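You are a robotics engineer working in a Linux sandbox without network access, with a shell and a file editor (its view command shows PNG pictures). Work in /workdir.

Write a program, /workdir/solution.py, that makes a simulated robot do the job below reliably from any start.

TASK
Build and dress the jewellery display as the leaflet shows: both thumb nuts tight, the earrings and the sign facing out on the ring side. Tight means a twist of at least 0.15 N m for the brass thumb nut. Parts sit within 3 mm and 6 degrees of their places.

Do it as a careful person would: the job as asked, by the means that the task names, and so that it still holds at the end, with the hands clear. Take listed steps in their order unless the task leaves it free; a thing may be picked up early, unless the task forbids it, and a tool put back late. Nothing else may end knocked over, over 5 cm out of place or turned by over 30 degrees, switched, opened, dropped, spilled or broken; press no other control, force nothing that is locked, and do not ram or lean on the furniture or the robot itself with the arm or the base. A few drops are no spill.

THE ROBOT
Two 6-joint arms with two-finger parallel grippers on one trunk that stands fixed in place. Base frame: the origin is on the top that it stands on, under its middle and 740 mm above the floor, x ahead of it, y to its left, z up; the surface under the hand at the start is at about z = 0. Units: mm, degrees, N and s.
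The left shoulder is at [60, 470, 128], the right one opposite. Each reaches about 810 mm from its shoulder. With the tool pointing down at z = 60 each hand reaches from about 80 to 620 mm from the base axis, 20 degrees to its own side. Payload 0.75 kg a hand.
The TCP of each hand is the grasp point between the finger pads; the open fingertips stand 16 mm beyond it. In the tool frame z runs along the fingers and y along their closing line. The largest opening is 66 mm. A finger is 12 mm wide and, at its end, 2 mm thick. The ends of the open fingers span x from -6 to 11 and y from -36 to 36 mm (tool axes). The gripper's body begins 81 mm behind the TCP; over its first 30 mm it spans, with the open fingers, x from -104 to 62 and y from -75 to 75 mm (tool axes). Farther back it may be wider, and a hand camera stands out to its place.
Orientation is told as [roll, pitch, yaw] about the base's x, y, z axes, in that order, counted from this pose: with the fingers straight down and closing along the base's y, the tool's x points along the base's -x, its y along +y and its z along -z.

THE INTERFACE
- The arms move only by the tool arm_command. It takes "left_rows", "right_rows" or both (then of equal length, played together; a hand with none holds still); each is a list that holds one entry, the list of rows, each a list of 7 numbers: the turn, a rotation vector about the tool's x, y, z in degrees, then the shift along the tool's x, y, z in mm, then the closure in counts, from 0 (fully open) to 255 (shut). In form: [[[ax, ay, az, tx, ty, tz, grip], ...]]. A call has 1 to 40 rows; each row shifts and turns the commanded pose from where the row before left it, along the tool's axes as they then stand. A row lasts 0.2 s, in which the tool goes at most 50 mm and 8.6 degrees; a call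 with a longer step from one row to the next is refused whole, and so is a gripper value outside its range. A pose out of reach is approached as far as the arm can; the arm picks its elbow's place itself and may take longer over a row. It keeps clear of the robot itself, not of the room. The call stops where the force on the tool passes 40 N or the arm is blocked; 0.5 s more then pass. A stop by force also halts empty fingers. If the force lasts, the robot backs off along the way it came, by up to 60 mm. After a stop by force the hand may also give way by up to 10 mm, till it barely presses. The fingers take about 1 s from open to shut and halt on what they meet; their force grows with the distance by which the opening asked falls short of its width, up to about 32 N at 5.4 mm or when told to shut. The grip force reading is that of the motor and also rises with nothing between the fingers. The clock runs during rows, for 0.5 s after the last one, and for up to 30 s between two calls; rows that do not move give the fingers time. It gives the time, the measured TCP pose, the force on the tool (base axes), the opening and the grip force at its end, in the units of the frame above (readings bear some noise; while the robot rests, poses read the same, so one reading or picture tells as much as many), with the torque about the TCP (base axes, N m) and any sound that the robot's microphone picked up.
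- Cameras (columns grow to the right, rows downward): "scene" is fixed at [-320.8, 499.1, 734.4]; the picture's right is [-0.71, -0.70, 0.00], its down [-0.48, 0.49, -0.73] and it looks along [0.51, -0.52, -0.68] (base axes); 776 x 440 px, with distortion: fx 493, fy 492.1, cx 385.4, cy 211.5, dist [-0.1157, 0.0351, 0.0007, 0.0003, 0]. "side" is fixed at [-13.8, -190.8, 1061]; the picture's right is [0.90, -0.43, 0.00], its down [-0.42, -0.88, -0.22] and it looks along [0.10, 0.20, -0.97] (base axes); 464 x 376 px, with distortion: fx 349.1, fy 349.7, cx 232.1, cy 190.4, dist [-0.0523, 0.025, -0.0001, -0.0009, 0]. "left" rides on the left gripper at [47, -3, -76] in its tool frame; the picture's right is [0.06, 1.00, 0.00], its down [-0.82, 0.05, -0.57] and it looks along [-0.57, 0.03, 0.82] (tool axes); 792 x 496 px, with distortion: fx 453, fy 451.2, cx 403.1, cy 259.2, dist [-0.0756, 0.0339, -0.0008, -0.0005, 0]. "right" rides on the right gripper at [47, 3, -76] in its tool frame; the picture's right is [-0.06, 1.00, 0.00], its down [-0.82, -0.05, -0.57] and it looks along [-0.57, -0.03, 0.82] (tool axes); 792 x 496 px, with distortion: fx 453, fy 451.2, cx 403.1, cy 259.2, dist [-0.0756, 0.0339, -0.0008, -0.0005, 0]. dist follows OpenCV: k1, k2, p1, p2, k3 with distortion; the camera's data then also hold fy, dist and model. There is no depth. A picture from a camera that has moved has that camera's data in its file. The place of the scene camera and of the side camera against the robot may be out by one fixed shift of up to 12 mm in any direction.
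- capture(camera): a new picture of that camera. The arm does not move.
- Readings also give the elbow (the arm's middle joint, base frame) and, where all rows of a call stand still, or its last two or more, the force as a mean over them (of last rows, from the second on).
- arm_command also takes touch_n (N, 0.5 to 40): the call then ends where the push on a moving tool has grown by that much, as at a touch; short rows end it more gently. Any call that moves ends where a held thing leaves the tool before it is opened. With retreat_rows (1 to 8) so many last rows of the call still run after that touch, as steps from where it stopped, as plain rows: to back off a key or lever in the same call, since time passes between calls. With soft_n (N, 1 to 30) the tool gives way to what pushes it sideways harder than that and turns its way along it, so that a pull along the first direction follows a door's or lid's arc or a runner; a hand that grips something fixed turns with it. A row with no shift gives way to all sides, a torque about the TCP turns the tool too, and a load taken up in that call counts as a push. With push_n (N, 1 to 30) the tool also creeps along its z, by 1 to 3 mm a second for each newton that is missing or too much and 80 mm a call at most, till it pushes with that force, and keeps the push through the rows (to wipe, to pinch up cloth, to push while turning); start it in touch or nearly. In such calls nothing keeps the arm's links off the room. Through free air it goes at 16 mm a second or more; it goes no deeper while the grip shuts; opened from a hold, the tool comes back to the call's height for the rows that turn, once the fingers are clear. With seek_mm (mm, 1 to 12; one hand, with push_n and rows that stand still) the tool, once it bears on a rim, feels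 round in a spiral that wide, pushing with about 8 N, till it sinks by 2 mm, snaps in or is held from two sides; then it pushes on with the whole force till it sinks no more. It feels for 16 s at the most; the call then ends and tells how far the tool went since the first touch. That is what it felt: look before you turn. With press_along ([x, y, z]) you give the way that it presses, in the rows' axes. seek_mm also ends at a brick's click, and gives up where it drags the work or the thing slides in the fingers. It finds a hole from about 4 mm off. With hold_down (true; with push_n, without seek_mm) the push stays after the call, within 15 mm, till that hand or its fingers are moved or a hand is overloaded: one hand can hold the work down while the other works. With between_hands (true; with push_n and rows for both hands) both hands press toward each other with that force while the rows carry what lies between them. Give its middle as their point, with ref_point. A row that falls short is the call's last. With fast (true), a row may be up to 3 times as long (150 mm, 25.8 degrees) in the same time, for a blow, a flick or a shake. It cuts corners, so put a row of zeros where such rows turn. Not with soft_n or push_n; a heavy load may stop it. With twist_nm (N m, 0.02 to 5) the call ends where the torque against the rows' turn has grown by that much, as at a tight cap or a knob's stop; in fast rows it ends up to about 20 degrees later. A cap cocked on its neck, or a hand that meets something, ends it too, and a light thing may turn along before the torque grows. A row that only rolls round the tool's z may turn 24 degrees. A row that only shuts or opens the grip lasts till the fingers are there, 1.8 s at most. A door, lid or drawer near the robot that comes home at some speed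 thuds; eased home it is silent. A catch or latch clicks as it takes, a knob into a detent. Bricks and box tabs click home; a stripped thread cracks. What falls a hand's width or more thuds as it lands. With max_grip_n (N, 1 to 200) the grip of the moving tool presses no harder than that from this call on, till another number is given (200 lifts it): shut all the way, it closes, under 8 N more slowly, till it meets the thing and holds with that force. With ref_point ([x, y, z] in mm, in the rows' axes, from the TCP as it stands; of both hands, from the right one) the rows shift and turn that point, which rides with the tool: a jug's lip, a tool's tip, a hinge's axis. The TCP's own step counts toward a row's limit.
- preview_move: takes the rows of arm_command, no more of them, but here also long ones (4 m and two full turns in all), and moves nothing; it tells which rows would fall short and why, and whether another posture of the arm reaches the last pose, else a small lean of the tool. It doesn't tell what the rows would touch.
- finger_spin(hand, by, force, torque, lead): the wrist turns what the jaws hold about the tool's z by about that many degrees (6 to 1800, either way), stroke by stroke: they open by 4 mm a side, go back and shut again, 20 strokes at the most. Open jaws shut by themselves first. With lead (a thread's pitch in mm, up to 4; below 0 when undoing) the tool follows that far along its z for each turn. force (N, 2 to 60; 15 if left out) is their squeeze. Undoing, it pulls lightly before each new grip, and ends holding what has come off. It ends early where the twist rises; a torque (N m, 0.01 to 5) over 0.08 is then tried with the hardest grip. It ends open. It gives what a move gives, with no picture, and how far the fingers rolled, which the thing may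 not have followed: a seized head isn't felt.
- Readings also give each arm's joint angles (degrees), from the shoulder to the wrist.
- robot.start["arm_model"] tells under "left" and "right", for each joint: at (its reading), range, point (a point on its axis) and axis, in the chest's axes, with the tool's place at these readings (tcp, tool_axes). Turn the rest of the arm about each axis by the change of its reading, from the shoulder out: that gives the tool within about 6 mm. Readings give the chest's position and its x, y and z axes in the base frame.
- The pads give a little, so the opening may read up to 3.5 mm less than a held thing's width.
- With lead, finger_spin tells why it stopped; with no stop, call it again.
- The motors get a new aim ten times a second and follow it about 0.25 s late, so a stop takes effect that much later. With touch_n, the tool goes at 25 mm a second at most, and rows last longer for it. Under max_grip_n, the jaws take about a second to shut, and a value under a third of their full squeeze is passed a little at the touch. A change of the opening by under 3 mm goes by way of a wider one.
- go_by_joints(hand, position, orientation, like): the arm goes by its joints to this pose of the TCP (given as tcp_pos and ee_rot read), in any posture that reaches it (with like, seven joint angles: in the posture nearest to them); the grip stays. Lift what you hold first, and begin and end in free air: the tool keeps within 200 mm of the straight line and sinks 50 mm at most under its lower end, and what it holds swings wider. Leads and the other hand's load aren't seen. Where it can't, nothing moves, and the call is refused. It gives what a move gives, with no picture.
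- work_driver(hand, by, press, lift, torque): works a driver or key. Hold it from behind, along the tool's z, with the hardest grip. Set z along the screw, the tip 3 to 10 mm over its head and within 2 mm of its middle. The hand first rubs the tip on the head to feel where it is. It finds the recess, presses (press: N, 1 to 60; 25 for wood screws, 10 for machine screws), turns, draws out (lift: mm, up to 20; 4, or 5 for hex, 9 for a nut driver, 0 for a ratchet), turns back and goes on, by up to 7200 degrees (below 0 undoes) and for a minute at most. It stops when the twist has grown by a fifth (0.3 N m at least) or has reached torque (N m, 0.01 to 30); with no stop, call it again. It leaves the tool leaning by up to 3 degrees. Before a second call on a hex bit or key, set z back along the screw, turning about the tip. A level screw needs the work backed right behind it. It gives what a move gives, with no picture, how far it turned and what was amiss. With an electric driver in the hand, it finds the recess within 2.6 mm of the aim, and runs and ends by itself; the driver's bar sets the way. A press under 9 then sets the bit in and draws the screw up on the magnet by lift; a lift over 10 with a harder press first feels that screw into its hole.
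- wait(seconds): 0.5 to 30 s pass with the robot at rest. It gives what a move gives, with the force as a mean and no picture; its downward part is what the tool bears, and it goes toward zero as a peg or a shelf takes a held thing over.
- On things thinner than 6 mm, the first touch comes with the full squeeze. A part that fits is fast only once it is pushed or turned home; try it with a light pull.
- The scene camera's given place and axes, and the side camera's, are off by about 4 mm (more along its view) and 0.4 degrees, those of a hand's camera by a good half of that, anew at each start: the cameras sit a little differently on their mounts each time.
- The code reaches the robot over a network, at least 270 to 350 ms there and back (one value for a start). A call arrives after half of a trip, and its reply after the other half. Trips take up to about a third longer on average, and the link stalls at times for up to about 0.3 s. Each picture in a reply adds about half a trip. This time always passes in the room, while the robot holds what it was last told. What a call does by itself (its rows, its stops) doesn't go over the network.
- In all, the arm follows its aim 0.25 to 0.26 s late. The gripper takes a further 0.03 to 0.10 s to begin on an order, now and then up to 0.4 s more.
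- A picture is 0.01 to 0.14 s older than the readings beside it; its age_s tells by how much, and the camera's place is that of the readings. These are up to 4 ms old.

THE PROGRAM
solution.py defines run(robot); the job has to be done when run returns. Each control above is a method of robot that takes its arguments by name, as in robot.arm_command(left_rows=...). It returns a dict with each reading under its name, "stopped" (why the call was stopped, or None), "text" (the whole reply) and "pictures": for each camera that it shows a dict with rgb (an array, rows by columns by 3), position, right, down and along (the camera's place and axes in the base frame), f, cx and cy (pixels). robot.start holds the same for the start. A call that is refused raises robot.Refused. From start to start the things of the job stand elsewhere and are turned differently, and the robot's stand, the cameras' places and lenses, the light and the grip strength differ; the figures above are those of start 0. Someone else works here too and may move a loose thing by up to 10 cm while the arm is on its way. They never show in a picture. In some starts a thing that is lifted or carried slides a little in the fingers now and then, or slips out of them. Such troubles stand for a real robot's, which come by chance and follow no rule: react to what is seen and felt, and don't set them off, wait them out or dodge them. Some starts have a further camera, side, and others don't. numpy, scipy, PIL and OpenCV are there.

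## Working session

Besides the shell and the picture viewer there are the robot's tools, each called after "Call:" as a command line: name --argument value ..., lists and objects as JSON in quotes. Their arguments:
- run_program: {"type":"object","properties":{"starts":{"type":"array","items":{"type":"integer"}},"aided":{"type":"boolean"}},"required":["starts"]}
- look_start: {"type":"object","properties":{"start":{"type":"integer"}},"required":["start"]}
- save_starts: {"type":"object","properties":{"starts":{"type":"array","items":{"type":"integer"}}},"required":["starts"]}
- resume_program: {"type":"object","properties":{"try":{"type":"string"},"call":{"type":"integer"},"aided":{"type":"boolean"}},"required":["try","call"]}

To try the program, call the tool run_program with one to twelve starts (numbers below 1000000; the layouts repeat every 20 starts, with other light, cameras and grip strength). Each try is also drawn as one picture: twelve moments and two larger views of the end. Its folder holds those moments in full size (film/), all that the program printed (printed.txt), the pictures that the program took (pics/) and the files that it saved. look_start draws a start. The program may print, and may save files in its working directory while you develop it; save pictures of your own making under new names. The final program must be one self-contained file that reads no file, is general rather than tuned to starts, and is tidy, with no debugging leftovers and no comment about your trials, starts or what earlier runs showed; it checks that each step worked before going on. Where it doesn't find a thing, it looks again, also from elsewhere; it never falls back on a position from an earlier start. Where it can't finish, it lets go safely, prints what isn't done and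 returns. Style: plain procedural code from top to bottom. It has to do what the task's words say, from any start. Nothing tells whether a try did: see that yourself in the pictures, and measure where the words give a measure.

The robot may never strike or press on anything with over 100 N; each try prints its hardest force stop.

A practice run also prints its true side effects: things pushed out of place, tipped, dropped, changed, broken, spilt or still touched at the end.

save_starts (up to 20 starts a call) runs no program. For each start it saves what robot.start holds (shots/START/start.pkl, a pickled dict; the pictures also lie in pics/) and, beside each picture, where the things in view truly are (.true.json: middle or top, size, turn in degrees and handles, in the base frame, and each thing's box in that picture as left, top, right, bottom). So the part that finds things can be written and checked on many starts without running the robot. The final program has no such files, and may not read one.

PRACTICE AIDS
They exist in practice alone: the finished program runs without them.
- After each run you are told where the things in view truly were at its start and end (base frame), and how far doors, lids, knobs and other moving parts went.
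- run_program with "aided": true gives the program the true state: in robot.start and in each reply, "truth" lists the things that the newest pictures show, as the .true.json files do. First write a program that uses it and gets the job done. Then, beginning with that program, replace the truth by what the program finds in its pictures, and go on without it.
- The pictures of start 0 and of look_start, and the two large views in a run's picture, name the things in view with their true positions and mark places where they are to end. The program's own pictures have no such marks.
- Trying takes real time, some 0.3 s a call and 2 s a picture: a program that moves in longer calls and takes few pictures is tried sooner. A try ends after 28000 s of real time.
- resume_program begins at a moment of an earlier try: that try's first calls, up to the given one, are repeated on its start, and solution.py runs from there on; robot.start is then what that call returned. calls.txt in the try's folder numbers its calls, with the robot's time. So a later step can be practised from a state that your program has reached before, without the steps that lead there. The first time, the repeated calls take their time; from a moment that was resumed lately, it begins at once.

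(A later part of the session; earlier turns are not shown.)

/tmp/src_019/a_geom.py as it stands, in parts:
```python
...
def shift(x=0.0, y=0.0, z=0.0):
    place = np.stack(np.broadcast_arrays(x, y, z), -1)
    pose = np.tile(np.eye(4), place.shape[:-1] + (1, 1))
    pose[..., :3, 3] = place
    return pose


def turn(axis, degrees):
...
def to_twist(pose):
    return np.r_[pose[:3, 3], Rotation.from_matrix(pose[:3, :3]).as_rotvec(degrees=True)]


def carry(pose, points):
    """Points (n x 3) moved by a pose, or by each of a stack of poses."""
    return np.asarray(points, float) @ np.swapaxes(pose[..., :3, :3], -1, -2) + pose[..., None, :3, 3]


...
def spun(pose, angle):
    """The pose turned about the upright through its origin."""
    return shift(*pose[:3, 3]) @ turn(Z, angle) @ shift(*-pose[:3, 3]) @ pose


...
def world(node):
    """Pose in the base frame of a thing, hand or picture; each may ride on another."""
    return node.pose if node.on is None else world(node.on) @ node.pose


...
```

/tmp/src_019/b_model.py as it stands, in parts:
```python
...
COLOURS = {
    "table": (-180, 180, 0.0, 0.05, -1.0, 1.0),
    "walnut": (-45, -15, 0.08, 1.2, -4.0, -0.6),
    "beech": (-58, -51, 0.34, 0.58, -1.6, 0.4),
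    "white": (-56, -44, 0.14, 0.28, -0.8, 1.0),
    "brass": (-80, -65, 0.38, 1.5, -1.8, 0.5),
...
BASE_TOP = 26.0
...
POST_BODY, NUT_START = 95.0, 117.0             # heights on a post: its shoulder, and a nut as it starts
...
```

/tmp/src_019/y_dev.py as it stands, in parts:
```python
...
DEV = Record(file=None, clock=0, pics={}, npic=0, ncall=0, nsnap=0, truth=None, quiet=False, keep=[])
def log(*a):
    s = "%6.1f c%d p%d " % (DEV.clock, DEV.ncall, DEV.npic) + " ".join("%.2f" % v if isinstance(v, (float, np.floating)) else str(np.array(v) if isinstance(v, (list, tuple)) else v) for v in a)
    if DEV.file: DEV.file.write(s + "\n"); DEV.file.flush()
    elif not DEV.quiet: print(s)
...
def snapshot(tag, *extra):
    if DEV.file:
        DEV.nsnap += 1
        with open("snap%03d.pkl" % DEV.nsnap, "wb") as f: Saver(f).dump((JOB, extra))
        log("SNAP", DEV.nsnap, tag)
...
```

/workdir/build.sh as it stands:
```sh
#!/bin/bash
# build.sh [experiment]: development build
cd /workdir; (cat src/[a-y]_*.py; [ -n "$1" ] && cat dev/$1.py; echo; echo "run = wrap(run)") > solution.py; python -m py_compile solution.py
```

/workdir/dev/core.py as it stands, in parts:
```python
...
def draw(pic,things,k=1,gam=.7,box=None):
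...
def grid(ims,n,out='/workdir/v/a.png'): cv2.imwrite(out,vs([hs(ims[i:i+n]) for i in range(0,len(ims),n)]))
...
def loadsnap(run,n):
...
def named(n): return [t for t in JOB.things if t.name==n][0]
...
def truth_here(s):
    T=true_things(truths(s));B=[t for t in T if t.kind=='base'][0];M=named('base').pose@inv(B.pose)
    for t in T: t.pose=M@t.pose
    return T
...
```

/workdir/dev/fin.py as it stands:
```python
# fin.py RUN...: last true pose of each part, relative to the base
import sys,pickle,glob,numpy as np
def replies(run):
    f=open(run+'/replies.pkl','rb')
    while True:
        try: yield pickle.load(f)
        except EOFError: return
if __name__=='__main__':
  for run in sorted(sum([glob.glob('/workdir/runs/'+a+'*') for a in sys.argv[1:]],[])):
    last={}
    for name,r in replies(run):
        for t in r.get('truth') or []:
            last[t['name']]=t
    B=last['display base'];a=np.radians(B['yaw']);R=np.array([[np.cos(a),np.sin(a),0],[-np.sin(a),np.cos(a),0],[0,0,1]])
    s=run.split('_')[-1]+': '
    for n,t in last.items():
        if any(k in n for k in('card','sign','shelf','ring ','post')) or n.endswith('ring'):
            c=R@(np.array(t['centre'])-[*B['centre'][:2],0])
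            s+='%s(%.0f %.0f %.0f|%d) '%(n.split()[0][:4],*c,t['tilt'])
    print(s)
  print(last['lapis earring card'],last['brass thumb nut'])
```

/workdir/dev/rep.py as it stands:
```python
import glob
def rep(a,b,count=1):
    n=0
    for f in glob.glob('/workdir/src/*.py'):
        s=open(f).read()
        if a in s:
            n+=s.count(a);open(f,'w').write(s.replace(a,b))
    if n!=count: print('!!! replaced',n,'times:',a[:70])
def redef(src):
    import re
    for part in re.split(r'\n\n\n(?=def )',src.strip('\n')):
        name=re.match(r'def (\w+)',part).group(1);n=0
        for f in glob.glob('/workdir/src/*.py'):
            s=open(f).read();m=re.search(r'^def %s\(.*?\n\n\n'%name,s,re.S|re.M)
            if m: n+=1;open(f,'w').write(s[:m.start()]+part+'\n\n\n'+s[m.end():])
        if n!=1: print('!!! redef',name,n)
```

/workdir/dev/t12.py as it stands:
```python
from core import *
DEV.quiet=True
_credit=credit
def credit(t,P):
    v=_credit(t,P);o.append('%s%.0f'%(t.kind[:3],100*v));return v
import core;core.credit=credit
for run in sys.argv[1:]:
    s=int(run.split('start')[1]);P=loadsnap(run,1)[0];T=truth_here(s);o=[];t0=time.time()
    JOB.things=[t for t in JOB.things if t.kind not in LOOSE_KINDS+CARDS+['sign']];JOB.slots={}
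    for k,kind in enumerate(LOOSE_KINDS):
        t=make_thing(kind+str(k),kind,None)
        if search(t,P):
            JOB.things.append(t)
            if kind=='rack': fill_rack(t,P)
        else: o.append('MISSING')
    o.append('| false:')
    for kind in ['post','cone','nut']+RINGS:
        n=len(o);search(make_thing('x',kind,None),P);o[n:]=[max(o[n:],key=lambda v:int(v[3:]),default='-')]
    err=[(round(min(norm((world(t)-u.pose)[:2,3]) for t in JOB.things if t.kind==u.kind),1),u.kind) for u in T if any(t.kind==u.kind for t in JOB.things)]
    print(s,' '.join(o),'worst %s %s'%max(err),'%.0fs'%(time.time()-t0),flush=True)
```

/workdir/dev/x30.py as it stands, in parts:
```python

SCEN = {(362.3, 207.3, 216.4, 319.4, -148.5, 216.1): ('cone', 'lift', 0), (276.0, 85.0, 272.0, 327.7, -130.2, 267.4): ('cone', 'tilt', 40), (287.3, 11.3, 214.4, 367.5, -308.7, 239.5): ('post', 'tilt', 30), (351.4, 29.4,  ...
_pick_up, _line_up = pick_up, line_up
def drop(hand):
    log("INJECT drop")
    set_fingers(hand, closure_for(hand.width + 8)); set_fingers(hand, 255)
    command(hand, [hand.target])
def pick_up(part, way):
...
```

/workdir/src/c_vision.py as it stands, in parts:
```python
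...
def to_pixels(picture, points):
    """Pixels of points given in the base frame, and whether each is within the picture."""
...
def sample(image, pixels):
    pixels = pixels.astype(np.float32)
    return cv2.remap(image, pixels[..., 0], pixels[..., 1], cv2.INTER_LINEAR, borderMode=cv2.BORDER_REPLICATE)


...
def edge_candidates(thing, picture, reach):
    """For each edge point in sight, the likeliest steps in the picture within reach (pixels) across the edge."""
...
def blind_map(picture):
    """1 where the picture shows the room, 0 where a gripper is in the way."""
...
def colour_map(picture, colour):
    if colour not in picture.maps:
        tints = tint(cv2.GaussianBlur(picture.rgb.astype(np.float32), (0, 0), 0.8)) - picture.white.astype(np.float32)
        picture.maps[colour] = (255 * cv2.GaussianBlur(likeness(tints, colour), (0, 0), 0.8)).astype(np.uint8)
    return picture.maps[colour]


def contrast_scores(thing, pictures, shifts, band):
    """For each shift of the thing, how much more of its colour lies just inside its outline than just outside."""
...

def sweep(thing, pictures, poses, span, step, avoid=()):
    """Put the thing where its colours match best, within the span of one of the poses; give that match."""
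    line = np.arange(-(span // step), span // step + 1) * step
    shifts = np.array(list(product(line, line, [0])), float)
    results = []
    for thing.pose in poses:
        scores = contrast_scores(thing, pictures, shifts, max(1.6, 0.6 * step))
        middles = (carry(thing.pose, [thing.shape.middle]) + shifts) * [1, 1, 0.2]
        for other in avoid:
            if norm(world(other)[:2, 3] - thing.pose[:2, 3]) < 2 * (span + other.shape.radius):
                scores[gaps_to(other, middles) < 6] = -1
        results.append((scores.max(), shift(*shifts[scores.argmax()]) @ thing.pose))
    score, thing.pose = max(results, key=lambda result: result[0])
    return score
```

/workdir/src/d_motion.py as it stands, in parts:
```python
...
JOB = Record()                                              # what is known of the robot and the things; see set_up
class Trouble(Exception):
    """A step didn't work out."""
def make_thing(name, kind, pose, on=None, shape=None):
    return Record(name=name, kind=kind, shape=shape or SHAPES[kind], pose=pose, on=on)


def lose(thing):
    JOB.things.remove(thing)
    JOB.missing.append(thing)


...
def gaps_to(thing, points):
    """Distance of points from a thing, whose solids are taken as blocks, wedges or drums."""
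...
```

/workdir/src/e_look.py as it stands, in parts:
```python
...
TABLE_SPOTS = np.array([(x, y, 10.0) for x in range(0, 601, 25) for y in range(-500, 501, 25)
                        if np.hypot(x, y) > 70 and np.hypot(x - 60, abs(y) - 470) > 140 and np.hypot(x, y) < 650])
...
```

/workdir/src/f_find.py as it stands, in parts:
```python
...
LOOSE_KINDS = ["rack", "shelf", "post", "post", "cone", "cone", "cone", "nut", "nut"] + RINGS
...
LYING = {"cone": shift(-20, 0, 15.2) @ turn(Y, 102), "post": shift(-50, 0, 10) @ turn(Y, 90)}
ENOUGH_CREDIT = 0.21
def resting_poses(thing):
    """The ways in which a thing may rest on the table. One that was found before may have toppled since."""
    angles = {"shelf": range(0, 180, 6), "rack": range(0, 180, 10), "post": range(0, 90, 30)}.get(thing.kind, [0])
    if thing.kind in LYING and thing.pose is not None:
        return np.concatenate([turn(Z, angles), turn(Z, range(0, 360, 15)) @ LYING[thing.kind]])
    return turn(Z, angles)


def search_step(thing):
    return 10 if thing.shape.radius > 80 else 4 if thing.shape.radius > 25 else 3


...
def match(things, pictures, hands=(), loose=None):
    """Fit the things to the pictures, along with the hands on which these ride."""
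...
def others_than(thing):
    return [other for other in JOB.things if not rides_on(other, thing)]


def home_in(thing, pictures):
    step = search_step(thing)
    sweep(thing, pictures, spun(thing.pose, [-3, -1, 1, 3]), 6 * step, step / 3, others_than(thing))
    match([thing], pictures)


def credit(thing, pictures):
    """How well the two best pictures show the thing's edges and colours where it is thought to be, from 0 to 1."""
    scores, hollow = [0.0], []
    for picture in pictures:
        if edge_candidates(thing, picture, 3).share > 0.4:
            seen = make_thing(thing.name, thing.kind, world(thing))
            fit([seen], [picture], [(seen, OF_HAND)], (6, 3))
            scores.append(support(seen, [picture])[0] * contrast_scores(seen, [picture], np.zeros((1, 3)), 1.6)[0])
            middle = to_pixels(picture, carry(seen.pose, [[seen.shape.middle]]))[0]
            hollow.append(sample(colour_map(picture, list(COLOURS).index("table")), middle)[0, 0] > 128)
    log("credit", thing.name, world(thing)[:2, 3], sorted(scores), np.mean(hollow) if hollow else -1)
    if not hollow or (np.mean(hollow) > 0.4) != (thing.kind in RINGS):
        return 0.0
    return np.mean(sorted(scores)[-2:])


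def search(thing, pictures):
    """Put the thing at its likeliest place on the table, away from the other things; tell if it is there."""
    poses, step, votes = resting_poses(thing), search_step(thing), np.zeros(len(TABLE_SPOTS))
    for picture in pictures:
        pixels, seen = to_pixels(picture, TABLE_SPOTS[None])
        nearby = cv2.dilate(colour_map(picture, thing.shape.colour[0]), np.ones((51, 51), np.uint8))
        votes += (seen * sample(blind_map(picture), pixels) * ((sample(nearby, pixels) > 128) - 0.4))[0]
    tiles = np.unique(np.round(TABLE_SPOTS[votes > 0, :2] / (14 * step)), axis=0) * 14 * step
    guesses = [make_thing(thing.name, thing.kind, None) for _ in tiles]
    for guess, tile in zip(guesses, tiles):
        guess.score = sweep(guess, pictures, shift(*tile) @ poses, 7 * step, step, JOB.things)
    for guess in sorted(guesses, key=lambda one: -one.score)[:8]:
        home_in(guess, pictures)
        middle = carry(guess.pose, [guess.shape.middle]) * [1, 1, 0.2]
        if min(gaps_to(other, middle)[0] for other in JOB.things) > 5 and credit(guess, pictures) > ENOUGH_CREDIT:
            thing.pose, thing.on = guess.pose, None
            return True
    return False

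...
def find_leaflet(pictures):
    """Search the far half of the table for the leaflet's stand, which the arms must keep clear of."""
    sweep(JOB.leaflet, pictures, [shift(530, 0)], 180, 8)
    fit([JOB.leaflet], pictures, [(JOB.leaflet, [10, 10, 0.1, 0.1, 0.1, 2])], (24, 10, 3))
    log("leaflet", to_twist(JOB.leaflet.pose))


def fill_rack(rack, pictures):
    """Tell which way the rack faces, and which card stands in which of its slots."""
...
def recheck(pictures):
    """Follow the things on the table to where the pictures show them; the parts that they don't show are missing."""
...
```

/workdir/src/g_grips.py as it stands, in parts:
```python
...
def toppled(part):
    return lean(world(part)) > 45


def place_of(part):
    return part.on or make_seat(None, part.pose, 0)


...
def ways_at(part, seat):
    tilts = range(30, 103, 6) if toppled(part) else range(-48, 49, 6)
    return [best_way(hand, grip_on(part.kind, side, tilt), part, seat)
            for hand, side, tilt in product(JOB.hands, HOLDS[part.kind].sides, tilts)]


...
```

```bash
cd /workdir; grep -n -B8 -A3 "TROUBLE" runs/022_start28/log.txt | cut -c1-330
```

```text
124- 340.1 c138 p57 settle 1.09 [ 0.04 -0.06 -0.08 -0.02  0.03  0.12] [-0.02 -0.03  0.18  0.21 -0.13 -0.05]
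125- 342.6 c139 p57 settle 0.61 [-0.13 -0.08  0.09  0.23 -0.03 -0.04] [ 0.02  0.    0.15  0.13 -0.12 -0.04]
126- 342.6 c140 p58 measure [ 0.05 -0.    0.2 ] | shelf 0.98/0.40
127- 342.6 c140 p58 SNAP 19 measure
128- 342.6 c140 p58 at grip [ 0.22 -0.18 -0.17 -0.1  -0.17  0.27]
129- 344.5 c141 p58 gripped shelf 1 35.20 31.00
130- 347.7 c143 p58 lifted 35.20
131- 350.0 c144 p58 NOTE arm_command right stopped in row 7 (right hand): the held thing left the tool; the commanded pose is now the measured one
132: 350.0 c144 p58 TROUBLE the shelf has slipped out of the fingers 
133- 350.0 c144 p58 SNAP 20 trouble
134- 361.2 c150 p58 survey 18 [806  18]
135- 443.9 c189 p76 leaflet [494.73   9.29  -0.04   0.03  -0.01   0.28]
--
206- 566.4 c237 p94 SNAP 33 measure
207- 566.4 c237 p94 at grip [-0.42 -0.7  -0.26  0.13  0.08  0.42]
208- 568.4 c238 p94 gripped turquoise 0.40 31.20
209- 571.9 c240 p94 lifted 0.40
210- 571.9 c240 p94 INJECT drop
211- 580.4 c244 p94 watcher 80 402.84
212- 587.1 c247 p96 measure [-0.47  0.48 -0.23] [ 0.44 -0.65 -0.24] | turquoise 0.16/0.44 base 0.81/0.20 post 0.00/0.00 post 0.27/0.11 shelf 0.67/0.29 | turquoise 0.06/0.89 base 0.97/0.72 post 0.65/0.39 post 0.78/0.37 shelf 0.83/1.00
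213- 587.1 c247 p96 SNAP 34 measure
214: 587.1 c247 p96 TROUBLE the turquoise isn't where it was expected 
215- 587.1 c247 p96 SNAP 35 trouble
216- 595.6 c248 p96 watcher 80 89.08
217- 602.2 c251 p98 measure [-0.84 -0.38 -1.29] [-0.02  1.98 -0.39] | turquoise 0.35/0.35 rack 0.85/0.14 | turquoise 0.14/0.89 rack 0.57/0.49
```

```bash
cd /workdir && grep -n -A9 "INJECT" runs/022_start29/log.txt | cut -c1-300; echo; grep -E "PLAN|INJECT|TROUBLE|gripped|in hand|seen|pressed" runs/022_start22/log.txt | cut -c1-140 | head -50
```

```text
64: 240.5 c84 p36 INJECT drop
65- 248.7 c88 p36 watcher 80 297.23
66- 256.3 c91 p38 measure [ 0.52  0.83 -0.11] [-0.81 -0.72  0.29] | sign 0.31/0.32 base 0.96/0.27 | sign 0.04/0.72 base 0.93/0.95
67- 256.3 c91 p38 SNAP 4 measure
68- 256.3 c91 p38 in hand [  9.33   1.48  25.66  -0.26 -30.59   0.29] miss 25.15
69- 260.4 c92 p38 NOTE arm_command right right hand out of reach, approached as far as the arm can: row 5 (row 5: the arm would meet the other arm; short by 6.0 mm and 4.0 degrees)
70- 260.4 c92 p38 TROUBLE out of reach 
71- 260.4 c92 p38 SNAP 5 trouble
72- 264.3 c93 p38 watcher 0 0
73- 264.3 c94 p39 measure [-0.32 -0.07  0.49] | sign 0.34/0.52 rack 0.68/0.14

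 194.1 c76 p34 PLAN post 2 left 8.03 8.08 6.00 
 244.7 c84 p37 gripped post 2 18.70 28.40
 251.0 c87 p37 INJECT drop
 254.8 c90 p37 TROUBLE the post has slipped out of the fingers 
 351.1 c135 p55 PLAN post 3 right 10.20 11.73 24.00 
 399.0 c142 p57 gripped post 3 18.90 28.60
 411.8 c148 p59 in hand [-0.19  0.07 -1.45 -0.16 -0.02  0.06] miss 5.85
 422.8 c154 p61 in hand [-0.19  0.08 -1.46 -0.21  0.34 -0.02] miss 0.25
 429.7 c157 p61 pressed [ 0.88  0.29  0.44 -0.1  -0.35 -0.14] [1.8 3.2 7. ]
 431.1 c160 p63 seen [ 1.08 -0.18  0.25 -0.01 -0.23 -0.03] [ 7.2 12.8  6.2]
 438.2 c165 p65 PLAN post 2 left 20.87 12.54 36.00 
 464.9 c175 p68 gripped post 2 18.80 29.40
 485.4 c182 p70 in hand [ 1.64  0.27  2.27 -0.38  3.81 -0.53] miss 2.38
 496.6 c188 p72 in hand [ 1.56  0.23  2.29 -0.31  3.89 -0.52] miss 0.60
 517.8 c192 p72 pressed [-8.35 -2.71 23.5  -1.19  2.    0.23] [ 1.8 -3.5  8.7]
 519.2 c195 p74 seen [-6.85 -2.28 24.58 -0.81  0.56  0.24] [ 0.9 -2.2  1.1]
 521.7 c198 p76 in hand [ 2.16  0.35  1.32 -0.55  2.39 -0.74] miss 4.73
 525.5 c201 p78 in hand [ 2.09  0.33  1.4  -0.52  2.38 -0.63] miss 0.57
 546.8 c205 p78 pressed [-6.7  -3.45 23.25 -1.38  1.76  0.15] [-2.3  3.4  7.5]
 548.2 c208 p80 seen [-6.6  -3.3  24.44 -1.54  1.76  0.45] [ 3.4 -6.5  1.7]
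 550.8 c211 p82 in hand [ 2.89  0.25  0.19 -0.29  2.23 -0.61] miss 4.88
 559.6 c216 p84 in hand [ 2.88  0.49  0.23 -0.77  1.38 -0.81] miss 1.20
 581.3 c220 p84 pressed [-4.29 -3.76 23.32 -0.91  1.44  0.15] [-2.   5.2  7.6]
 582.7 c223 p86 seen [-5.52 -4.05 25.34 -1.55  2.71  0.2 ] [-4.6  7.  -0.9]
 585.2 c226 p88 in hand [ 3.65  0.25 -1.05  0.08  2.71 -0.42] miss 4.63
 591.3 c230 p90 in hand [ 3.56  0.24 -0.9   0.07  2.58 -0.3 ] miss 0.46
 612.9 c234 p90 pressed [-5.93 -2.73 23.52 -1.18  1.63  0.27] [0.4 1.4 8. ]
 614.4 c237 p92 seen [-4.47 -2.5  24.39 -0.6   0.11  0.52] [ 6.3 -9.5  3.5]
 616.9 c240 p94 in hand [ 4.38  0.17 -1.9  -0.41  0.77 -0.51] miss 2.87
 627.9 c246 p96 in hand [ 4.54  0.17 -1.94 -0.44 -0.45 -0.18] miss 1.27
 638.9 c252 p98 in hand [ 4.62  0.05 -1.72 -0.06 -4.43 -0.28] miss 4.66
 650.0 c258 p100 in hand [ 4.81  0.02 -1.74 -0.25 -9.33 -0.02] miss 4.68
 656.1 c262 p102 in hand [  5.21   0.01  -1.88  -0.13 -13.77   0.2 ] miss 3.56
 678.0 c266 p102 pressed [-1.81 -3.95 22.94 -0.56  1.37  0.11] [-0.6  2.8  7.9]
 679.4 c269 p104 seen [-4.18 -3.9  24.46 -0.53  4.22  0.55] [-1.8  2.9  0.3]
 681.9 c270 p104 TROUBLE the post doesn't go into its place 
 694.5 c274 p106 in hand [  6.23   0.01  -3.33   0.02 -10.95   0.19] miss 7.79
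 700.6 c278 p108 in hand [  6.42  -0.03  -3.49   0.26 -10.9   -0.14] miss 1.21
 704.1 c281 p110 in hand [  6.4   -0.02  -3.46   0.2  -10.9   -0.09] miss 0.94
 708.8 c283 p110 pressed [-0.4  -0.23 -1.6   0.1  -0.76  0.31] [ 1.4  0.8 12.8]
 710.2 c286 p112 seen [-0.43  0.68 -1.47  0.2  -0.22  0.07] [ 1.8 -1.   3.7]
 812.3 c333 p130 PLAN post 2 left 21.05 12.58 36.00 
 838.0 c340 p132 gripped post 2 18.80 29.30
 856.3 c346 p134 in hand [-0.36  0.23 -1.22 -0.18  0.28 -0.4 ] miss 5.48
 860.0 c349 p136 in hand [-0.4   0.3  -1.15 -0.32  0.27 -0.35] miss 0.82
 881.7 c353 p136 pressed [-5.67 -1.19 23.86 -0.7   1.4  -0.11] [-2.2  2.1  8.8]
 883.1 c356 p138 seen [-4.3  -0.78 24.74 -1.02  0.52  0.15] [-3.5  6.6 -0.2]
 885.7 c359 p140 in hand [ 0.29  0.23 -2.06  0.03 -0.51 -0.36] miss 3.04
 896.7 c365 p142 in hand [ 0.25  0.23 -2.02  0.04 -0.59 -0.45] miss 0.39
 918.4 c369 p142 pressed [-4.16 -1.63 23.4  -0.78  1.24 -0.06] [-0.1  1.7  9.8]
```

```bash
cd /workdir && sed -n 141,146p runs/022_start28/trace.txt | cut -c1-330; python - <<'E'
import sys; sys.path.insert(0,'dev')
from fin import replies
last=None
for i,(n,r) in enumerate(replies('runs/022_start28')):
    for t in r.get('truth') or []:
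        if 'shelf' in t['name'] and 135<i<195:
            k=(t['centre'],t['yaw'],t['tilt'])
            if k!=last: print(i,n,k)
            last=k
E
grep -E "PLAN|in hand" runs/019_start28/log.txt | cut -c1-100 | awk '/PLAN/{print;n=0} /in hand/{if(!n)print;n=1}' | head -20
```

```text
141 344.5 arm_command {'right_rows': 1} [[236.2, -19.7, 19.0], [-1.4, -12.7, 89.8], [1.2, 3.0, 5.8], [-0.33, 0.11, -0.05], 35.2, 31.0] []
142 346.0 arm_command {'right_rows': 3} [[235.1, -21.4, 24.1], [-1.1, -12.0, 89.9], [0.6, 0.3, -6.5], [0.07, 0.04, 0.01], 35.2, 31.0] []
143 347.7 arm_command {'right_rows': 4} [[235.5, -22.9, 42.1], [-1.1, -11.6, 89.8], [-0.1, -0.1, -6.0], [0.12, -0.01, 0.09], 35.2, 30.7] []
144 350.0 arm_command {'right_rows': 13} [[238.5, -21.7, 168.0], [-0.9, -10.9, 89.7], [3.1, 6.1, 1.9], [-0.09, -0.05, 0.03], 0.0, 18.0] ['stopped in row 7 (right hand): the held thing left the tool; the commanded pose is now the measured one']
145 351.4 arm_command {'right_rows': 1} [[237.0, -21.4, 166.8], [-0.6, -11.0, 89.7], [4.0, 5.2, 3.2], [-0.11, 0.0, 0.08], 24.1, 0.1] []
146 352.5 arm_command {'left_rows': 1} [[359.4, 443.5, 340.1], [-1.5, -10.0, -4.5], [1.4, -0.9, 2.1], [0.02, 0.12, 0.06], 65.6, 0.0] []
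136 arm_command ([239.0, -24.0, 8.0], 90.0, 0)
141 arm_command ([239.0, -23.0, 8.0], 90.0, 0)
142 arm_command ([238.0, -25.0, 13.0], 90.0, 1)
143 arm_command ([238.0, -27.0, 31.0], 90.0, 1)
144 arm_command ([240.0, -26.0, 8.0], 92.0, 0)
 177.3 c73 p34 PLAN cone 6 left 7.97 8.04 6.00 
 238.1 c87 p39 in hand [-0.32 -0.29 -1.65 -0.16 -0.34  0.01] miss 6.40
 256.9 c101 p45 PLAN cone 4 left 8.14 8.25 6.00 
 292.6 c114 p49 in hand [ 0.53 -0.31 -1.82  0.16 -0.28  0.  ] miss 6.27
 311.4 c128 p55 PLAN cone 5 left 10.88 8.87 12.00 
 354.3 c144 p60 in hand [ 0.57 -0.33 -1.43  0.08 -0.78 -0.15] miss 5.83
 382.1 c162 p68 PLAN jade 9 left 9.01 8.03 0.00 
 414.9 c175 p72 in hand [ 0.31 -0.38 -1.93 -0.1  -2.63 -0.03] miss 1.81
 440.5 c191 p78 PLAN amber 10 left 8.89 8.34 0.00 
 486.0 c208 p83 in hand [-0.27 -0.31  1.23  0.08 -1.27  0.01] miss 2.48
 506.6 c222 p89 PLAN amethyst 11 left 9.20 8.84 6.00 
 543.2 c237 p94 in hand [ 1.41 -0.33 -0.72  0.04 -1.9  -0.03] miss 2.49
 566.3 c252 p100 PLAN sign right 8.55 7.99 0.00 
 597.9 c265 p104 in hand [ 0.65  0.16 -2.33  0.16  0.51  0.21] miss 5.12
 620.5 c282 p110 PLAN nut 7 left 10.77 8.64 0.00 
 655.5 c295 p114 in hand [ 0.39 -0.35  0.05 -0.02 -0.26  0.02] miss 4.88
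 671.3 c308 p120 PLAN post 3 left 8.01 8.16 6.00 
 703.2 c321 p124 in hand [-0.01 -0.33 -3.04 -0.25  0.06 -0.2 ] miss 7.68
 759.7 c353 p138 PLAN post 2 right 8.03 8.17 6.00 
 791.4 c366 p142 in hand [-0.8   0.15  0.37  0.01 -0.01  0.08] miss 5.88
```

```bash
cd /workdir && cat dev/ov.py; grep -n "SNAP" runs/022_start22/log.txt | sed -n 10,22p; grep -E "credit post|recheck post" runs/022_start22/log.txt | cut -c1-150
```

```text
from core import *
import re
# ov.py RUN K pic... : overlays of the measure snapshots that end at these picture counts
run=sys.argv[1];k=float(sys.argv[2]);L=open(f'/workdir/runs/{run}/log.txt').read();ims=[]
for p in sys.argv[3:]:
    n=int(re.findall(r' p%s SNAP (\d+) measure'%p,L)[-1]);P,T=loadsnap(run,n)[:2]
    for pic in P:
        if k>0: ims.append(draw(pic,T,k))
        else:
            u,v=to_pixels(pic,carry(world(T[0]),[T[0].shape.middle*.6]))[0][0].astype(int);r=int(200/-k);u=np.clip(u,r,792-r);v=np.clip(v,r,496-r);ims.append(draw(pic,T,-k,.7,(u-r,v-r,u+r,v+r)))
grid(ims,int(1620/(792*k)) if k>0 else 4)
115: 422.8 c154 p61 SNAP 10 measure
120: 431.1 c160 p63 SNAP 11 measure
123: 438.2 c165 p65 SNAP 12 measure
126: 438.2 c165 p65 SNAP 13 installed
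129: 451.3 c168 p66 SNAP 14 measure
133: 459.9 c172 p67 SNAP 15 measure
137: 462.9 c174 p68 SNAP 16 measure
143: 485.4 c182 p70 SNAP 17 measure
150: 496.6 c188 p72 SNAP 18 measure
156: 519.2 c195 p74 SNAP 19 measure
159: 521.7 c198 p76 SNAP 20 measure
163: 525.5 c201 p78 SNAP 21 measure
169: 548.2 c208 p80 SNAP 22 measure
 194.1 c76 p34 credit post 2 [303.08 200.29] [0.   0.31 0.32 0.38 0.38 0.4  0.4 ] 0.00
 194.1 c76 p34 credit post 3 [ 381.63 -202.67] [0.   0.18 0.26 0.27 0.29 0.34 0.56] 0.00
 351.1 c135 p55 recheck post 3 [ 381.07 -203.46   -0.13    0.05   -0.03   26.48]
 351.1 c135 p55 credit post 3 [ 381.07 -203.46] [0.   0.25 0.26 0.35 0.49] 0.00
 351.1 c135 p55 credit post 2 [235.77 165.31] [0.   0.21 0.31 0.36 0.37 0.38 0.43] 0.00
 812.3 c333 p130 recheck post 2 [234.96 164.64   9.84 -21.26  88.21  21.2 ]
 812.3 c333 p130 credit post 2 [234.96 164.64] [0.   0.17 0.29 0.3  0.32 0.34 0.44 0.48 0.66] 0.00
```

```bash
cd /workdir && python - <<'E'
import sys; sys.path.insert(0,'dev')
from rep import rep, redef
rep('''def sweep(thing, pictures, poses, span, step, avoid=()):''','''def footing(thing):
    """A point under the thing's middle, a little above what it rests on."""
    middle, corners = carry(thing.pose, [thing.shape.middle]), carry(thing.pose, thing.shape.corners)
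    return np.c_[middle[:, :2], corners[:, 2].min() + 7]


def sweep(thing, pictures, poses, span, step, avoid=()):''')
rep('''        middles = (carry(thing.pose, [thing.shape.middle]) + shifts) * [1, 1, 0.2]
''','''        places = footing(thing) + shifts
''')
rep('scores[gaps_to(other, middles) < 6] = -1','scores[gaps_to(other, places) < 6] = -1')
rep('''    scores, hollow = [0.0], []
''','''    scores, hollow = [0.0], []
    ground = list(COLOURS).index("walnut" if footing(thing)[0, 2] > BASE_TOP else "table")
''')
rep('colour_map(picture, list(COLOURS).index("table")), middle','colour_map(picture, ground), middle')
redef('''
def home_in(thing, pictures):
    step = search_step(thing)
    sweep(thing, pictures, spun(thing.pose, [-3, -1, 1, 3]), 6 * step, step / 3, others_than(thing))
    match([thing], pictures)
    if thing.kind == "post" and toppled(thing):         # only its thin stud tells its ends apart
        sweep(thing, pictures, [thing.pose, thing.pose @ shift(z=POST_BODY) @ turn(X, 180)], 3, 1)
        match([thing], pictures)


def search(thing, pictures, spots):
    """Put the thing at its likeliest place among the spots, away from the other things; tell if it is there."""
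    poses, step, votes = resting_poses(thing), search_step(thing), np.zeros(len(spots))
    for picture in pictures:
        pixels, seen = to_pixels(picture, spots[None])
        nearby = cv2.dilate(colour_map(picture, thing.shape.colour[0]), np.ones((51, 51), np.uint8))
        votes += (seen * sample(blind_map(picture), pixels) * ((sample(nearby, pixels) > 128) - 0.4))[0]
    tiles = np.unique(np.round(spots[votes > 0, :2] / (14 * step)), axis=0) * 14 * step
    guesses = [make_thing(thing.name, thing.kind, None) for _ in tiles]
    for guess, tile in zip(guesses, tiles):
        guess.score = sweep(guess, pictures, shift(*tile, spots[0, 2] - 10) @ poses, 7 * step, step, JOB.things)
    for guess in sorted(guesses, key=lambda one: -one.score)[:8]:
        home_in(guess, pictures)
        room = min(gaps_to(other, footing(guess))[0] for other in JOB.things)
        if room > 5 and credit(guess, pictures) > ENOUGH_CREDIT:
            thing.pose, thing.on = guess.pose, None
            return True
    return False


def take_stock():
    """Survey the table till all things are found, where they were or elsewhere. A lost part may lie on the base."""
    pictures = survey()
    find_leaflet(pictures)
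    recheck(pictures)
    base_spots = carry(JOB.base.pose, list(product(range(-125, 126, 25), range(-50, 51, 25), [BASE_TOP + 10])))
    for attempt in range(3):
        pictures += survey() if attempt else []
        for thing in list(JOB.missing):
            if search(thing, pictures, TABLE_SPOTS) or thing.pose is not None and search(thing, pictures, base_spots):
                JOB.missing.remove(thing)
                JOB.things.append(thing)
                if thing.kind == "rack":
                    fill_rack(thing, pictures)
        snapshot("found", pictures)
        if not JOB.missing:
            return
    raise Trouble("not found: " + ", ".join(thing.kind for thing in JOB.missing))
''')
E
sed -i 's/search(t,P)/search(t,P,TABLE_SPOTS)/; s/None),P);o/None),P,TABLE_SPOTS);o/; s/T=truth_here(s);o=\[\]/T=truth_here(s);JOB.leaflet=named("leaflet");find_leaflet(P);o=[]/' dev/t12.py
cat > dev/t25.py <<'E'
from core import *
for run in sys.argv[1:]:
    n=[int(l.split()[4]) for l in open(f'/workdir/runs/{run}/log.txt') if 'SNAP' in l and 'found' in l]
    for k in n[1:3]:
        P=loadsnap(run,k)[0][-18:];JOB.leaflet=named('leaflet')
        for t in list(JOB.things):
            if t.kind in LYING and toppled(t): lose(t)
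        survey=lambda: list(P)
        import core;core.survey=survey
        M=list(JOB.missing);t0=time.time();DEV.quiet=True
        try: take_stock()
        except Trouble as e: print(e)
        DEV.quiet=False
        for t in M: print(run,k,t.name,carry(world(t),[t.shape.middle])[0],world(t)[:3,2],'%.2f'%credit(t,P),'cost %.1f'%min(w.cost for w in ways_at(t,place_of(t))),'%.0fs'%(time.time()-t0))
E
cd dev; python t25.py 022_start21 022_start22 022_start23 022_start26
```

```text
   0.0 c0 p0 credit cone 5 [227.94  87.82] [0.   0.14 0.18 0.44 0.47 0.49 0.61] 0.00
022_start21 5 cone 5 [201.25  86.82  10.1 ] [-0.98 -0.04 -0.21] 0.55 cost 25.1 30s
   0.0 c0 p0 credit post 2 [320.32 208.76] [0.   0.37 0.44 0.55 0.57 0.57 0.61] 0.00
022_start22 6 post 2 [267.36 181.64  10.59] [-0.89 -0.46  0.  ] 0.59 cost 41.7 39s
   0.0 c0 p0 credit post 2 [319.57 207.88] [0.   0.42 0.46 0.49 0.51 0.55 0.71] 0.00
022_start22 40 post 2 [266.56 180.86   9.35] [-0.89 -0.45  0.  ] 0.63 cost 41.3 37s
   0.0 c0 p0 credit jade 9 [352.76  37.34] [0.   0.22 0.24 0.46 0.53 0.54 0.56] 0.83
022_start23 14 jade 9 [352.76  37.34  30.65] [0. 0. 1.] 0.55 cost 40.2 13s
   0.0 c0 p0 credit jade 9 [353.51  36.01] [0.   0.   0.35 0.4 ] 1.00
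022_start23 15 jade 9 [353.51  36.01  30.53] [ 0. -0.  1.] 0.38 cost 38.5 12s
   0.0 c0 p0 credit nut 8 [401.65  95.73] [0.   0.13 0.19 0.24 0.28 0.33] 0.00
022_start26 30 nut 8 [401.65  95.73  33.28] [-0. -0.  1.] 0.31 cost 26.3 10s
   0.0 c0 p0 credit nut 8 [401.16  95.99] [0.   0.16 0.28 0.33 0.34] 0.00
022_start26 31 nut 8 [401.15  95.99  33.79] [-0. -0.  1.] 0.34 cost 25.4 11s
```

```bash
cd /workdir/dev; R=($(ls ../runs | grep -E "^(019|021)")); (OMP_NUM_THREADS=1 python t12.py ${R[@]:0:12} > /tmp/a.txt 2>&1 &) ; OMP_NUM_THREADS=1 python t12.py ${R[@]:12:12} > /tmp/b.txt 2>&1; sleep 20; cat /tmp/a.txt /tmp/b.txt
```

```text
Still running in the background as job /tmp/bash_jobs.1000/71a37a233de3 (pid 8427).
```

```bash
cat /tmp/a.txt /tmp/b.txt | cut -c1-190
```

```text
20 rac62 she71 pos47 pos42 con50 con51 con51 nut43 nut37 jad70 amb69 ame68 | false: pos14 con2 nut0 jad2 amb2 ame2 worst 1.6 amethyst 61s
21 rac53 she73 pos45 pos50 con51 con57 con40 nut49 nut38 jad61 amb68 ame71 | false: pos4 con2 nut0 jad3 amb5 ame2 worst 3.5 amethyst 57s
22 rac57 she55 pos40 pos46 con49 con54 con50 nut46 nut37 jad57 amb71 ame72 | false: pos0 con9 nut0 jad1 amb9 ame1 worst 20.3 shelf 67s
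23 rac54 she76 pos55 pos54 con57 con50 con55 nut49 nut42 jad73 amb60 ame70 | false: pos3 con3 nut0 jad2 amb8 ame2 worst 2.5 turquoise 62s
24 rac48 she65 pos42 pos37 con38 con42 con23 nut48 nut34 jad72 amb70 ame72 | false: pos0 con1 nut0 jad1 amb4 ame2 worst 2.4 turquoise 71s
26 rac56 she68 pos41 pos46 con50 con50 con48 nut46 nut42 jad74 amb63 ame74 | false: pos0 con1 nut0 jad1 amb4 ame1 worst 2.6 lapis 63s
27 rac31 she67 pos45 pos28 con56 con43 con47 nut46 nut42 jad69 amb71 ame72 | false: pos8 con2 nut0 jad1 amb2 ame1 worst 4.6 turquoise 64s
28 rac47 she68 pos54 pos42 con46 con45 con31 nut51 nut43 jad60 amb62 ame72 | false: pos7 con3 nut6 jad1 amb6 ame1 worst 1.8 lapis 70s
29 rac47 she76 pos58 pos49 con49 con51 con52 nut49 nut47 jad70 amb69 ame71 | false: pos3 con2 nut0 jad1 amb2 ame1 worst 3.6 turquoise 65s
30 rac40 she67 pos42 pos47 con43 con42 con39 nut41 nut50 jad62 amb64 ame70 | false: pos10 con1 nut0 jad1 amb1 ame1 worst 2.2 carnelian 77s
34 rac55 she73 pos57 pos48 con52 con44 con42 nut51 nut50 jad70 amb71 ame72 | false: pos5 con0 nut0 jad1 amb1 ame2 worst 5.7 turquoise 76s
35 rac64 she74 pos47 pos43 con46 con45 con47 nut47 nut34 jad71 amb51 ame70 | false: pos6 con2 nut0 jad1 amb6 ame1 worst 2.7 cone 64s
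31 rac67 she74 pos41 pos48 con49 con49 con37 nut48 nut41 jad40 amb65 ame66 | false: pos1 con6 nut0 jad1 amb2 ame1 worst 2.3 jade 61s
32 rac36 she67 pos52 pos44 con45 con39 con41 nut48 nut36 jad65 amb72 ame68 | false: pos3 con3 nut0 jad1 amb5 ame1 worst 3.1 cone 55s
33 rac60 she66 pos39 pos35 con46 con45 con47 nut48 nut34 jad71 amb59 ame69 | false: pos0 con2 nut0 jad1 amb17 ame1 worst 3.4 turquoise 58s
36 rac64 she74 pos44 pos49 con44 con51 con48 nut49 nut45 jad63 amb64 ame64 | false: pos8 con4 nut0 jad1 amb3 ame2 worst 2.1 lapis 66s
37 rac61 she71 pos58 pos47 con53 con52 con48 nut51 nut51 jad73 amb68 ame67 | false: pos0 con3 nut0 jad1 amb7 ame1 worst 3.0 cone 62s
38 rac52 she61 pos47 pos46 con45 con46 con39 nut50 nut39 jad73 amb1 amb1 amb55 ame73 | false: pos1 con1 nut0 jad1 amb6 ame1 worst 4.0 turquoise 63s
39 rac60 she72 pos49 pos52 con50 con56 con50 nut50 nut40 jad70 amb64 ame74 | false: pos1 con4 nut0 jad2 amb1 ame1 worst 1.3 carnelian 70s
45 rac44 she66 pos46 pos58 con50 con46 con48 nut43 nut40 jad73 amb72 ame72 | false: pos2 con2 nut0 jad1 amb9 ame1 worst 2.8 carnelian 67s
50 rac32 she71 pos55 pos58 con55 con54 con59 nut49 nut36 jad69 amb68 ame71 | false: pos0 con1 nut0 jad1 amb9 ame1 worst 3.2 turquoise 69s
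52 rac43 she69 pos59 pos49 con50 con49 con52 nut47 nut44 jad70 amb66 ame72 | false: pos0 con2 nut0 jad1 amb4 ame2 worst 3.9 turquoise 64s
53 rac42 she67 pos51 pos36 con51 con45 con45 nut39 nut46 jad72 amb69 ame73 | false: pos10 con1 nut0 jad1 amb9 ame1 worst 3.8 turquoise 67s
56 rac58 she70 pos56 pos48 con47 con48 con41 nut49 nut40 jad58 amb72 ame59 | false: pos4 con3 nut0 jad2 amb4 ame1 worst 2.1 lapis 69s
```

```bash
cd /workdir; grep -E "credit shelf" runs/019_start22/log.txt runs/022_start22/log.txt runs/018_start2/log.txt| cut -c1-170;  grep -E "credit cone" runs/019_start24/log.txt runs/022_start24/log.txt | cut -c1-170 | head -9; cat > dev/t26.py <<'E'
from core import *
P=loadsnap('019_start22',1)[0];JOB.leaflet=named('leaflet');find_leaflet(P)
JOB.things=[t for t in JOB.things if t.kind not in LOOSE_KINDS[1:]]
t=make_thing('shelf','shelf',None);search(t,P,TABLE_SPOTS)
u=[u for u in truth_here(22) if u.kind=='shelf'][0];print(to_twist(t.pose),to_twist(u.pose))
sc=sorted(P,key=lambda p:-len(edge_candidates(t,p,3).points))[:4]
line=np.arange(-40,41,4)[:,None]*t.pose[:3,0]
print(contrast_scores(t,P,line,2),contrast_scores(t,P,line,6))
grid([cv2.resize(draw(q,[t],1),None,fx=.8,fy=.8,interpolation=cv2.INTER_AREA) for q in sc],2)
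E
rm -f v/a.png; cd dev; python t26.py
```

```text
runs/019_start22/log.txt: 198.8 c77 p34 credit shelf 1 [116.31 -98.33] [0.   0.37 0.45 0.49 0.53 0.57] 0.00
runs/022_start22/log.txt: 194.1 c76 p34 credit shelf 1 [ 117.52 -116.2 ] [0.   0.63 0.66 0.7  0.7  0.74] 0.00
runs/022_start22/log.txt: 351.1 c135 p55 credit shelf 1 [ 117.3  -115.45] [0.   0.56 0.57 0.62 0.7  0.74 0.74] 0.00
runs/022_start22/log.txt: 812.3 c333 p130 credit shelf 1 [ 117.67 -115.76] [0.   0.56 0.63 0.67 0.73 0.74 0.75] 0.00
runs/018_start2/log.txt: 202.9 c76 p34 credit shelf 1 [ 115.87 -118.35] [0.   0.68 0.71 0.74 0.75] 0.00
runs/019_start24/log.txt: 203.0 c81 p38 credit cone 4 [371.84 370.88] [0.   0.16 0.26 0.32 0.32 0.44] 0.00
runs/019_start24/log.txt: 203.0 c81 p38 credit cone 5 [490.55  61.24] [0.   0.11 0.17 0.28 0.35 0.48] 0.00
runs/019_start24/log.txt: 203.0 c81 p38 credit cone 6 [150.89  -7.38] [0.   0.18 0.2  0.26] 0.00
runs/019_start24/log.txt: 203.0 c81 p38 credit cone 6 [541.93 186.58] [0.   0.   0.   0.01 0.08] 0.75
runs/019_start24/log.txt: 203.0 c81 p38 credit cone 6 [ 289.39 -146.36] [0.   0.   0.   0.   0.02 0.05 0.08 0.11] 0.00
runs/019_start24/log.txt: 203.0 c81 p38 credit cone 6 [134.87 265.91] [0.   0.01 0.02 0.02 0.02 0.03 0.04] 0.17
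runs/019_start24/log.txt: 311.5 c118 p56 credit cone 4 [371.49 370.85] [0.   0.16 0.17 0.25 0.27 0.31 0.32 0.39] 0.00
runs/019_start24/log.txt: 311.5 c118 p56 credit cone 5 [490.61  60.63] [0.   0.05 0.12 0.28 0.38] 0.00
runs/019_start24/log.txt: 311.5 c118 p56 credit cone 6 [150.89  -9.48] [0.   0.2  0.21 0.25 0.34 0.37 0.44] 0.00
   0.0 c0 p0 leaflet [446.12  53.27  -0.05   0.24   0.14   1.17]
   0.0 c0 p0 credit shelf [116.31 -98.33] [0.   0.37 0.45 0.49 0.53 0.57] 0.00
[116.31 -98.33   0.35   0.     0.02  86.34] [ 116.48 -118.63    0.     -0.     -0.    -94.13]
[0.72 0.72 0.74 0.74 0.77 0.87 0.76 0.73 0.72 0.72 0.71 0.7  0.68 0.66 0.66 0.65 0.63 0.62 0.63 0.62 0.61] [0.78 0.8  0.81 0.85 0.93 0.94 0.93 0.82 0.79 0.78 0.77 0.76 0.73 0.72 0.71 0.7  0.67 0.67 0.67 0.66 0.65]
```

```bash
cd /workdir && python - <<'E'
import sys; sys.path.insert(0,'dev')
from rep import rep, redef
redef('''
def home_in(thing, pictures):
    step = search_step(thing)
    sweep(thing, pictures, spun(thing.pose, [-3, -1, 1, 3]), 6 * step, step / 3, others_than(thing))
    match([thing], pictures)
    if lookalikes(thing):
        sweep(thing, pictures, lookalikes(thing), 1, 1)
        match([thing], pictures)
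''')
rep('''def home_in(''','''def lookalikes(thing):
    """Poses that are hard to tell from each other: the shelf slid lengthways, a lying post end for end."""
    if thing.kind == "shelf":
        return list(thing.pose @ shift(np.arange(-42, 43, 3)))
    if thing.kind == "post" and toppled(thing):
        return [thing.pose, thing.pose @ shift(z=POST_BODY) @ turn(X, 180)]
    return []


def home_in(''')
E
cd dev; python t26.py; python t25.py 022_start22
```

```text
   0.0 c0 p0 leaflet [446.12  53.27  -0.05   0.24   0.14   1.17]
   0.0 c0 p0 credit shelf [ 114.98 -119.12] [0.   0.62 0.66 0.69 0.71 0.74] 0.00
[ 114.98 -119.12    0.56    0.1    -0.05   86.3 ] [ 116.48 -118.63    0.     -0.     -0.    -94.13]
[0.67 0.67 0.69 0.7  0.71 0.71 0.72 0.74 0.74 0.76 0.87 0.77 0.74 0.73 0.72 0.71 0.7  0.68 0.67 0.66 0.65] [0.73 0.74 0.75 0.77 0.77 0.78 0.79 0.81 0.84 0.91 0.94 0.94 0.84 0.8  0.78 0.78 0.77 0.74 0.73 0.71 0.71]
   0.0 c0 p0 credit post 2 [320.32 208.76] [0.   0.37 0.44 0.55 0.57 0.57 0.61] 0.00
022_start22 6 post 2 [267.36 181.64  10.59] [-0.89 -0.46  0.  ] 0.59 cost 41.7 42s
   0.0 c0 p0 credit post 2 [319.57 207.88] [0.   0.42 0.46 0.49 0.51 0.55 0.71] 0.00
022_start22 40 post 2 [266.56 180.86   9.35] [-0.89 -0.45  0.  ] 0.63 cost 41.3 37s
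```

```bash
cd /workdir && sed -i "s/('turquoise', 'lift', 0)/('turquoise', 'over', 0)/; s/\[25, 25, 0\] if kind == \"jade\" else/[25, 25, 0] if kind == \"jade\" else [0, -130, 0] if kind in CARDS else/; s/    command(hand, \[hand.target\])/    command(hand, [hand.target])\n    if hand.held.kind in CARDS: lose(hand.held); hand.held = None; raise Trouble('slipped')/" dev/x30.py && ./build.sh x30
```

```text
(no output)
```

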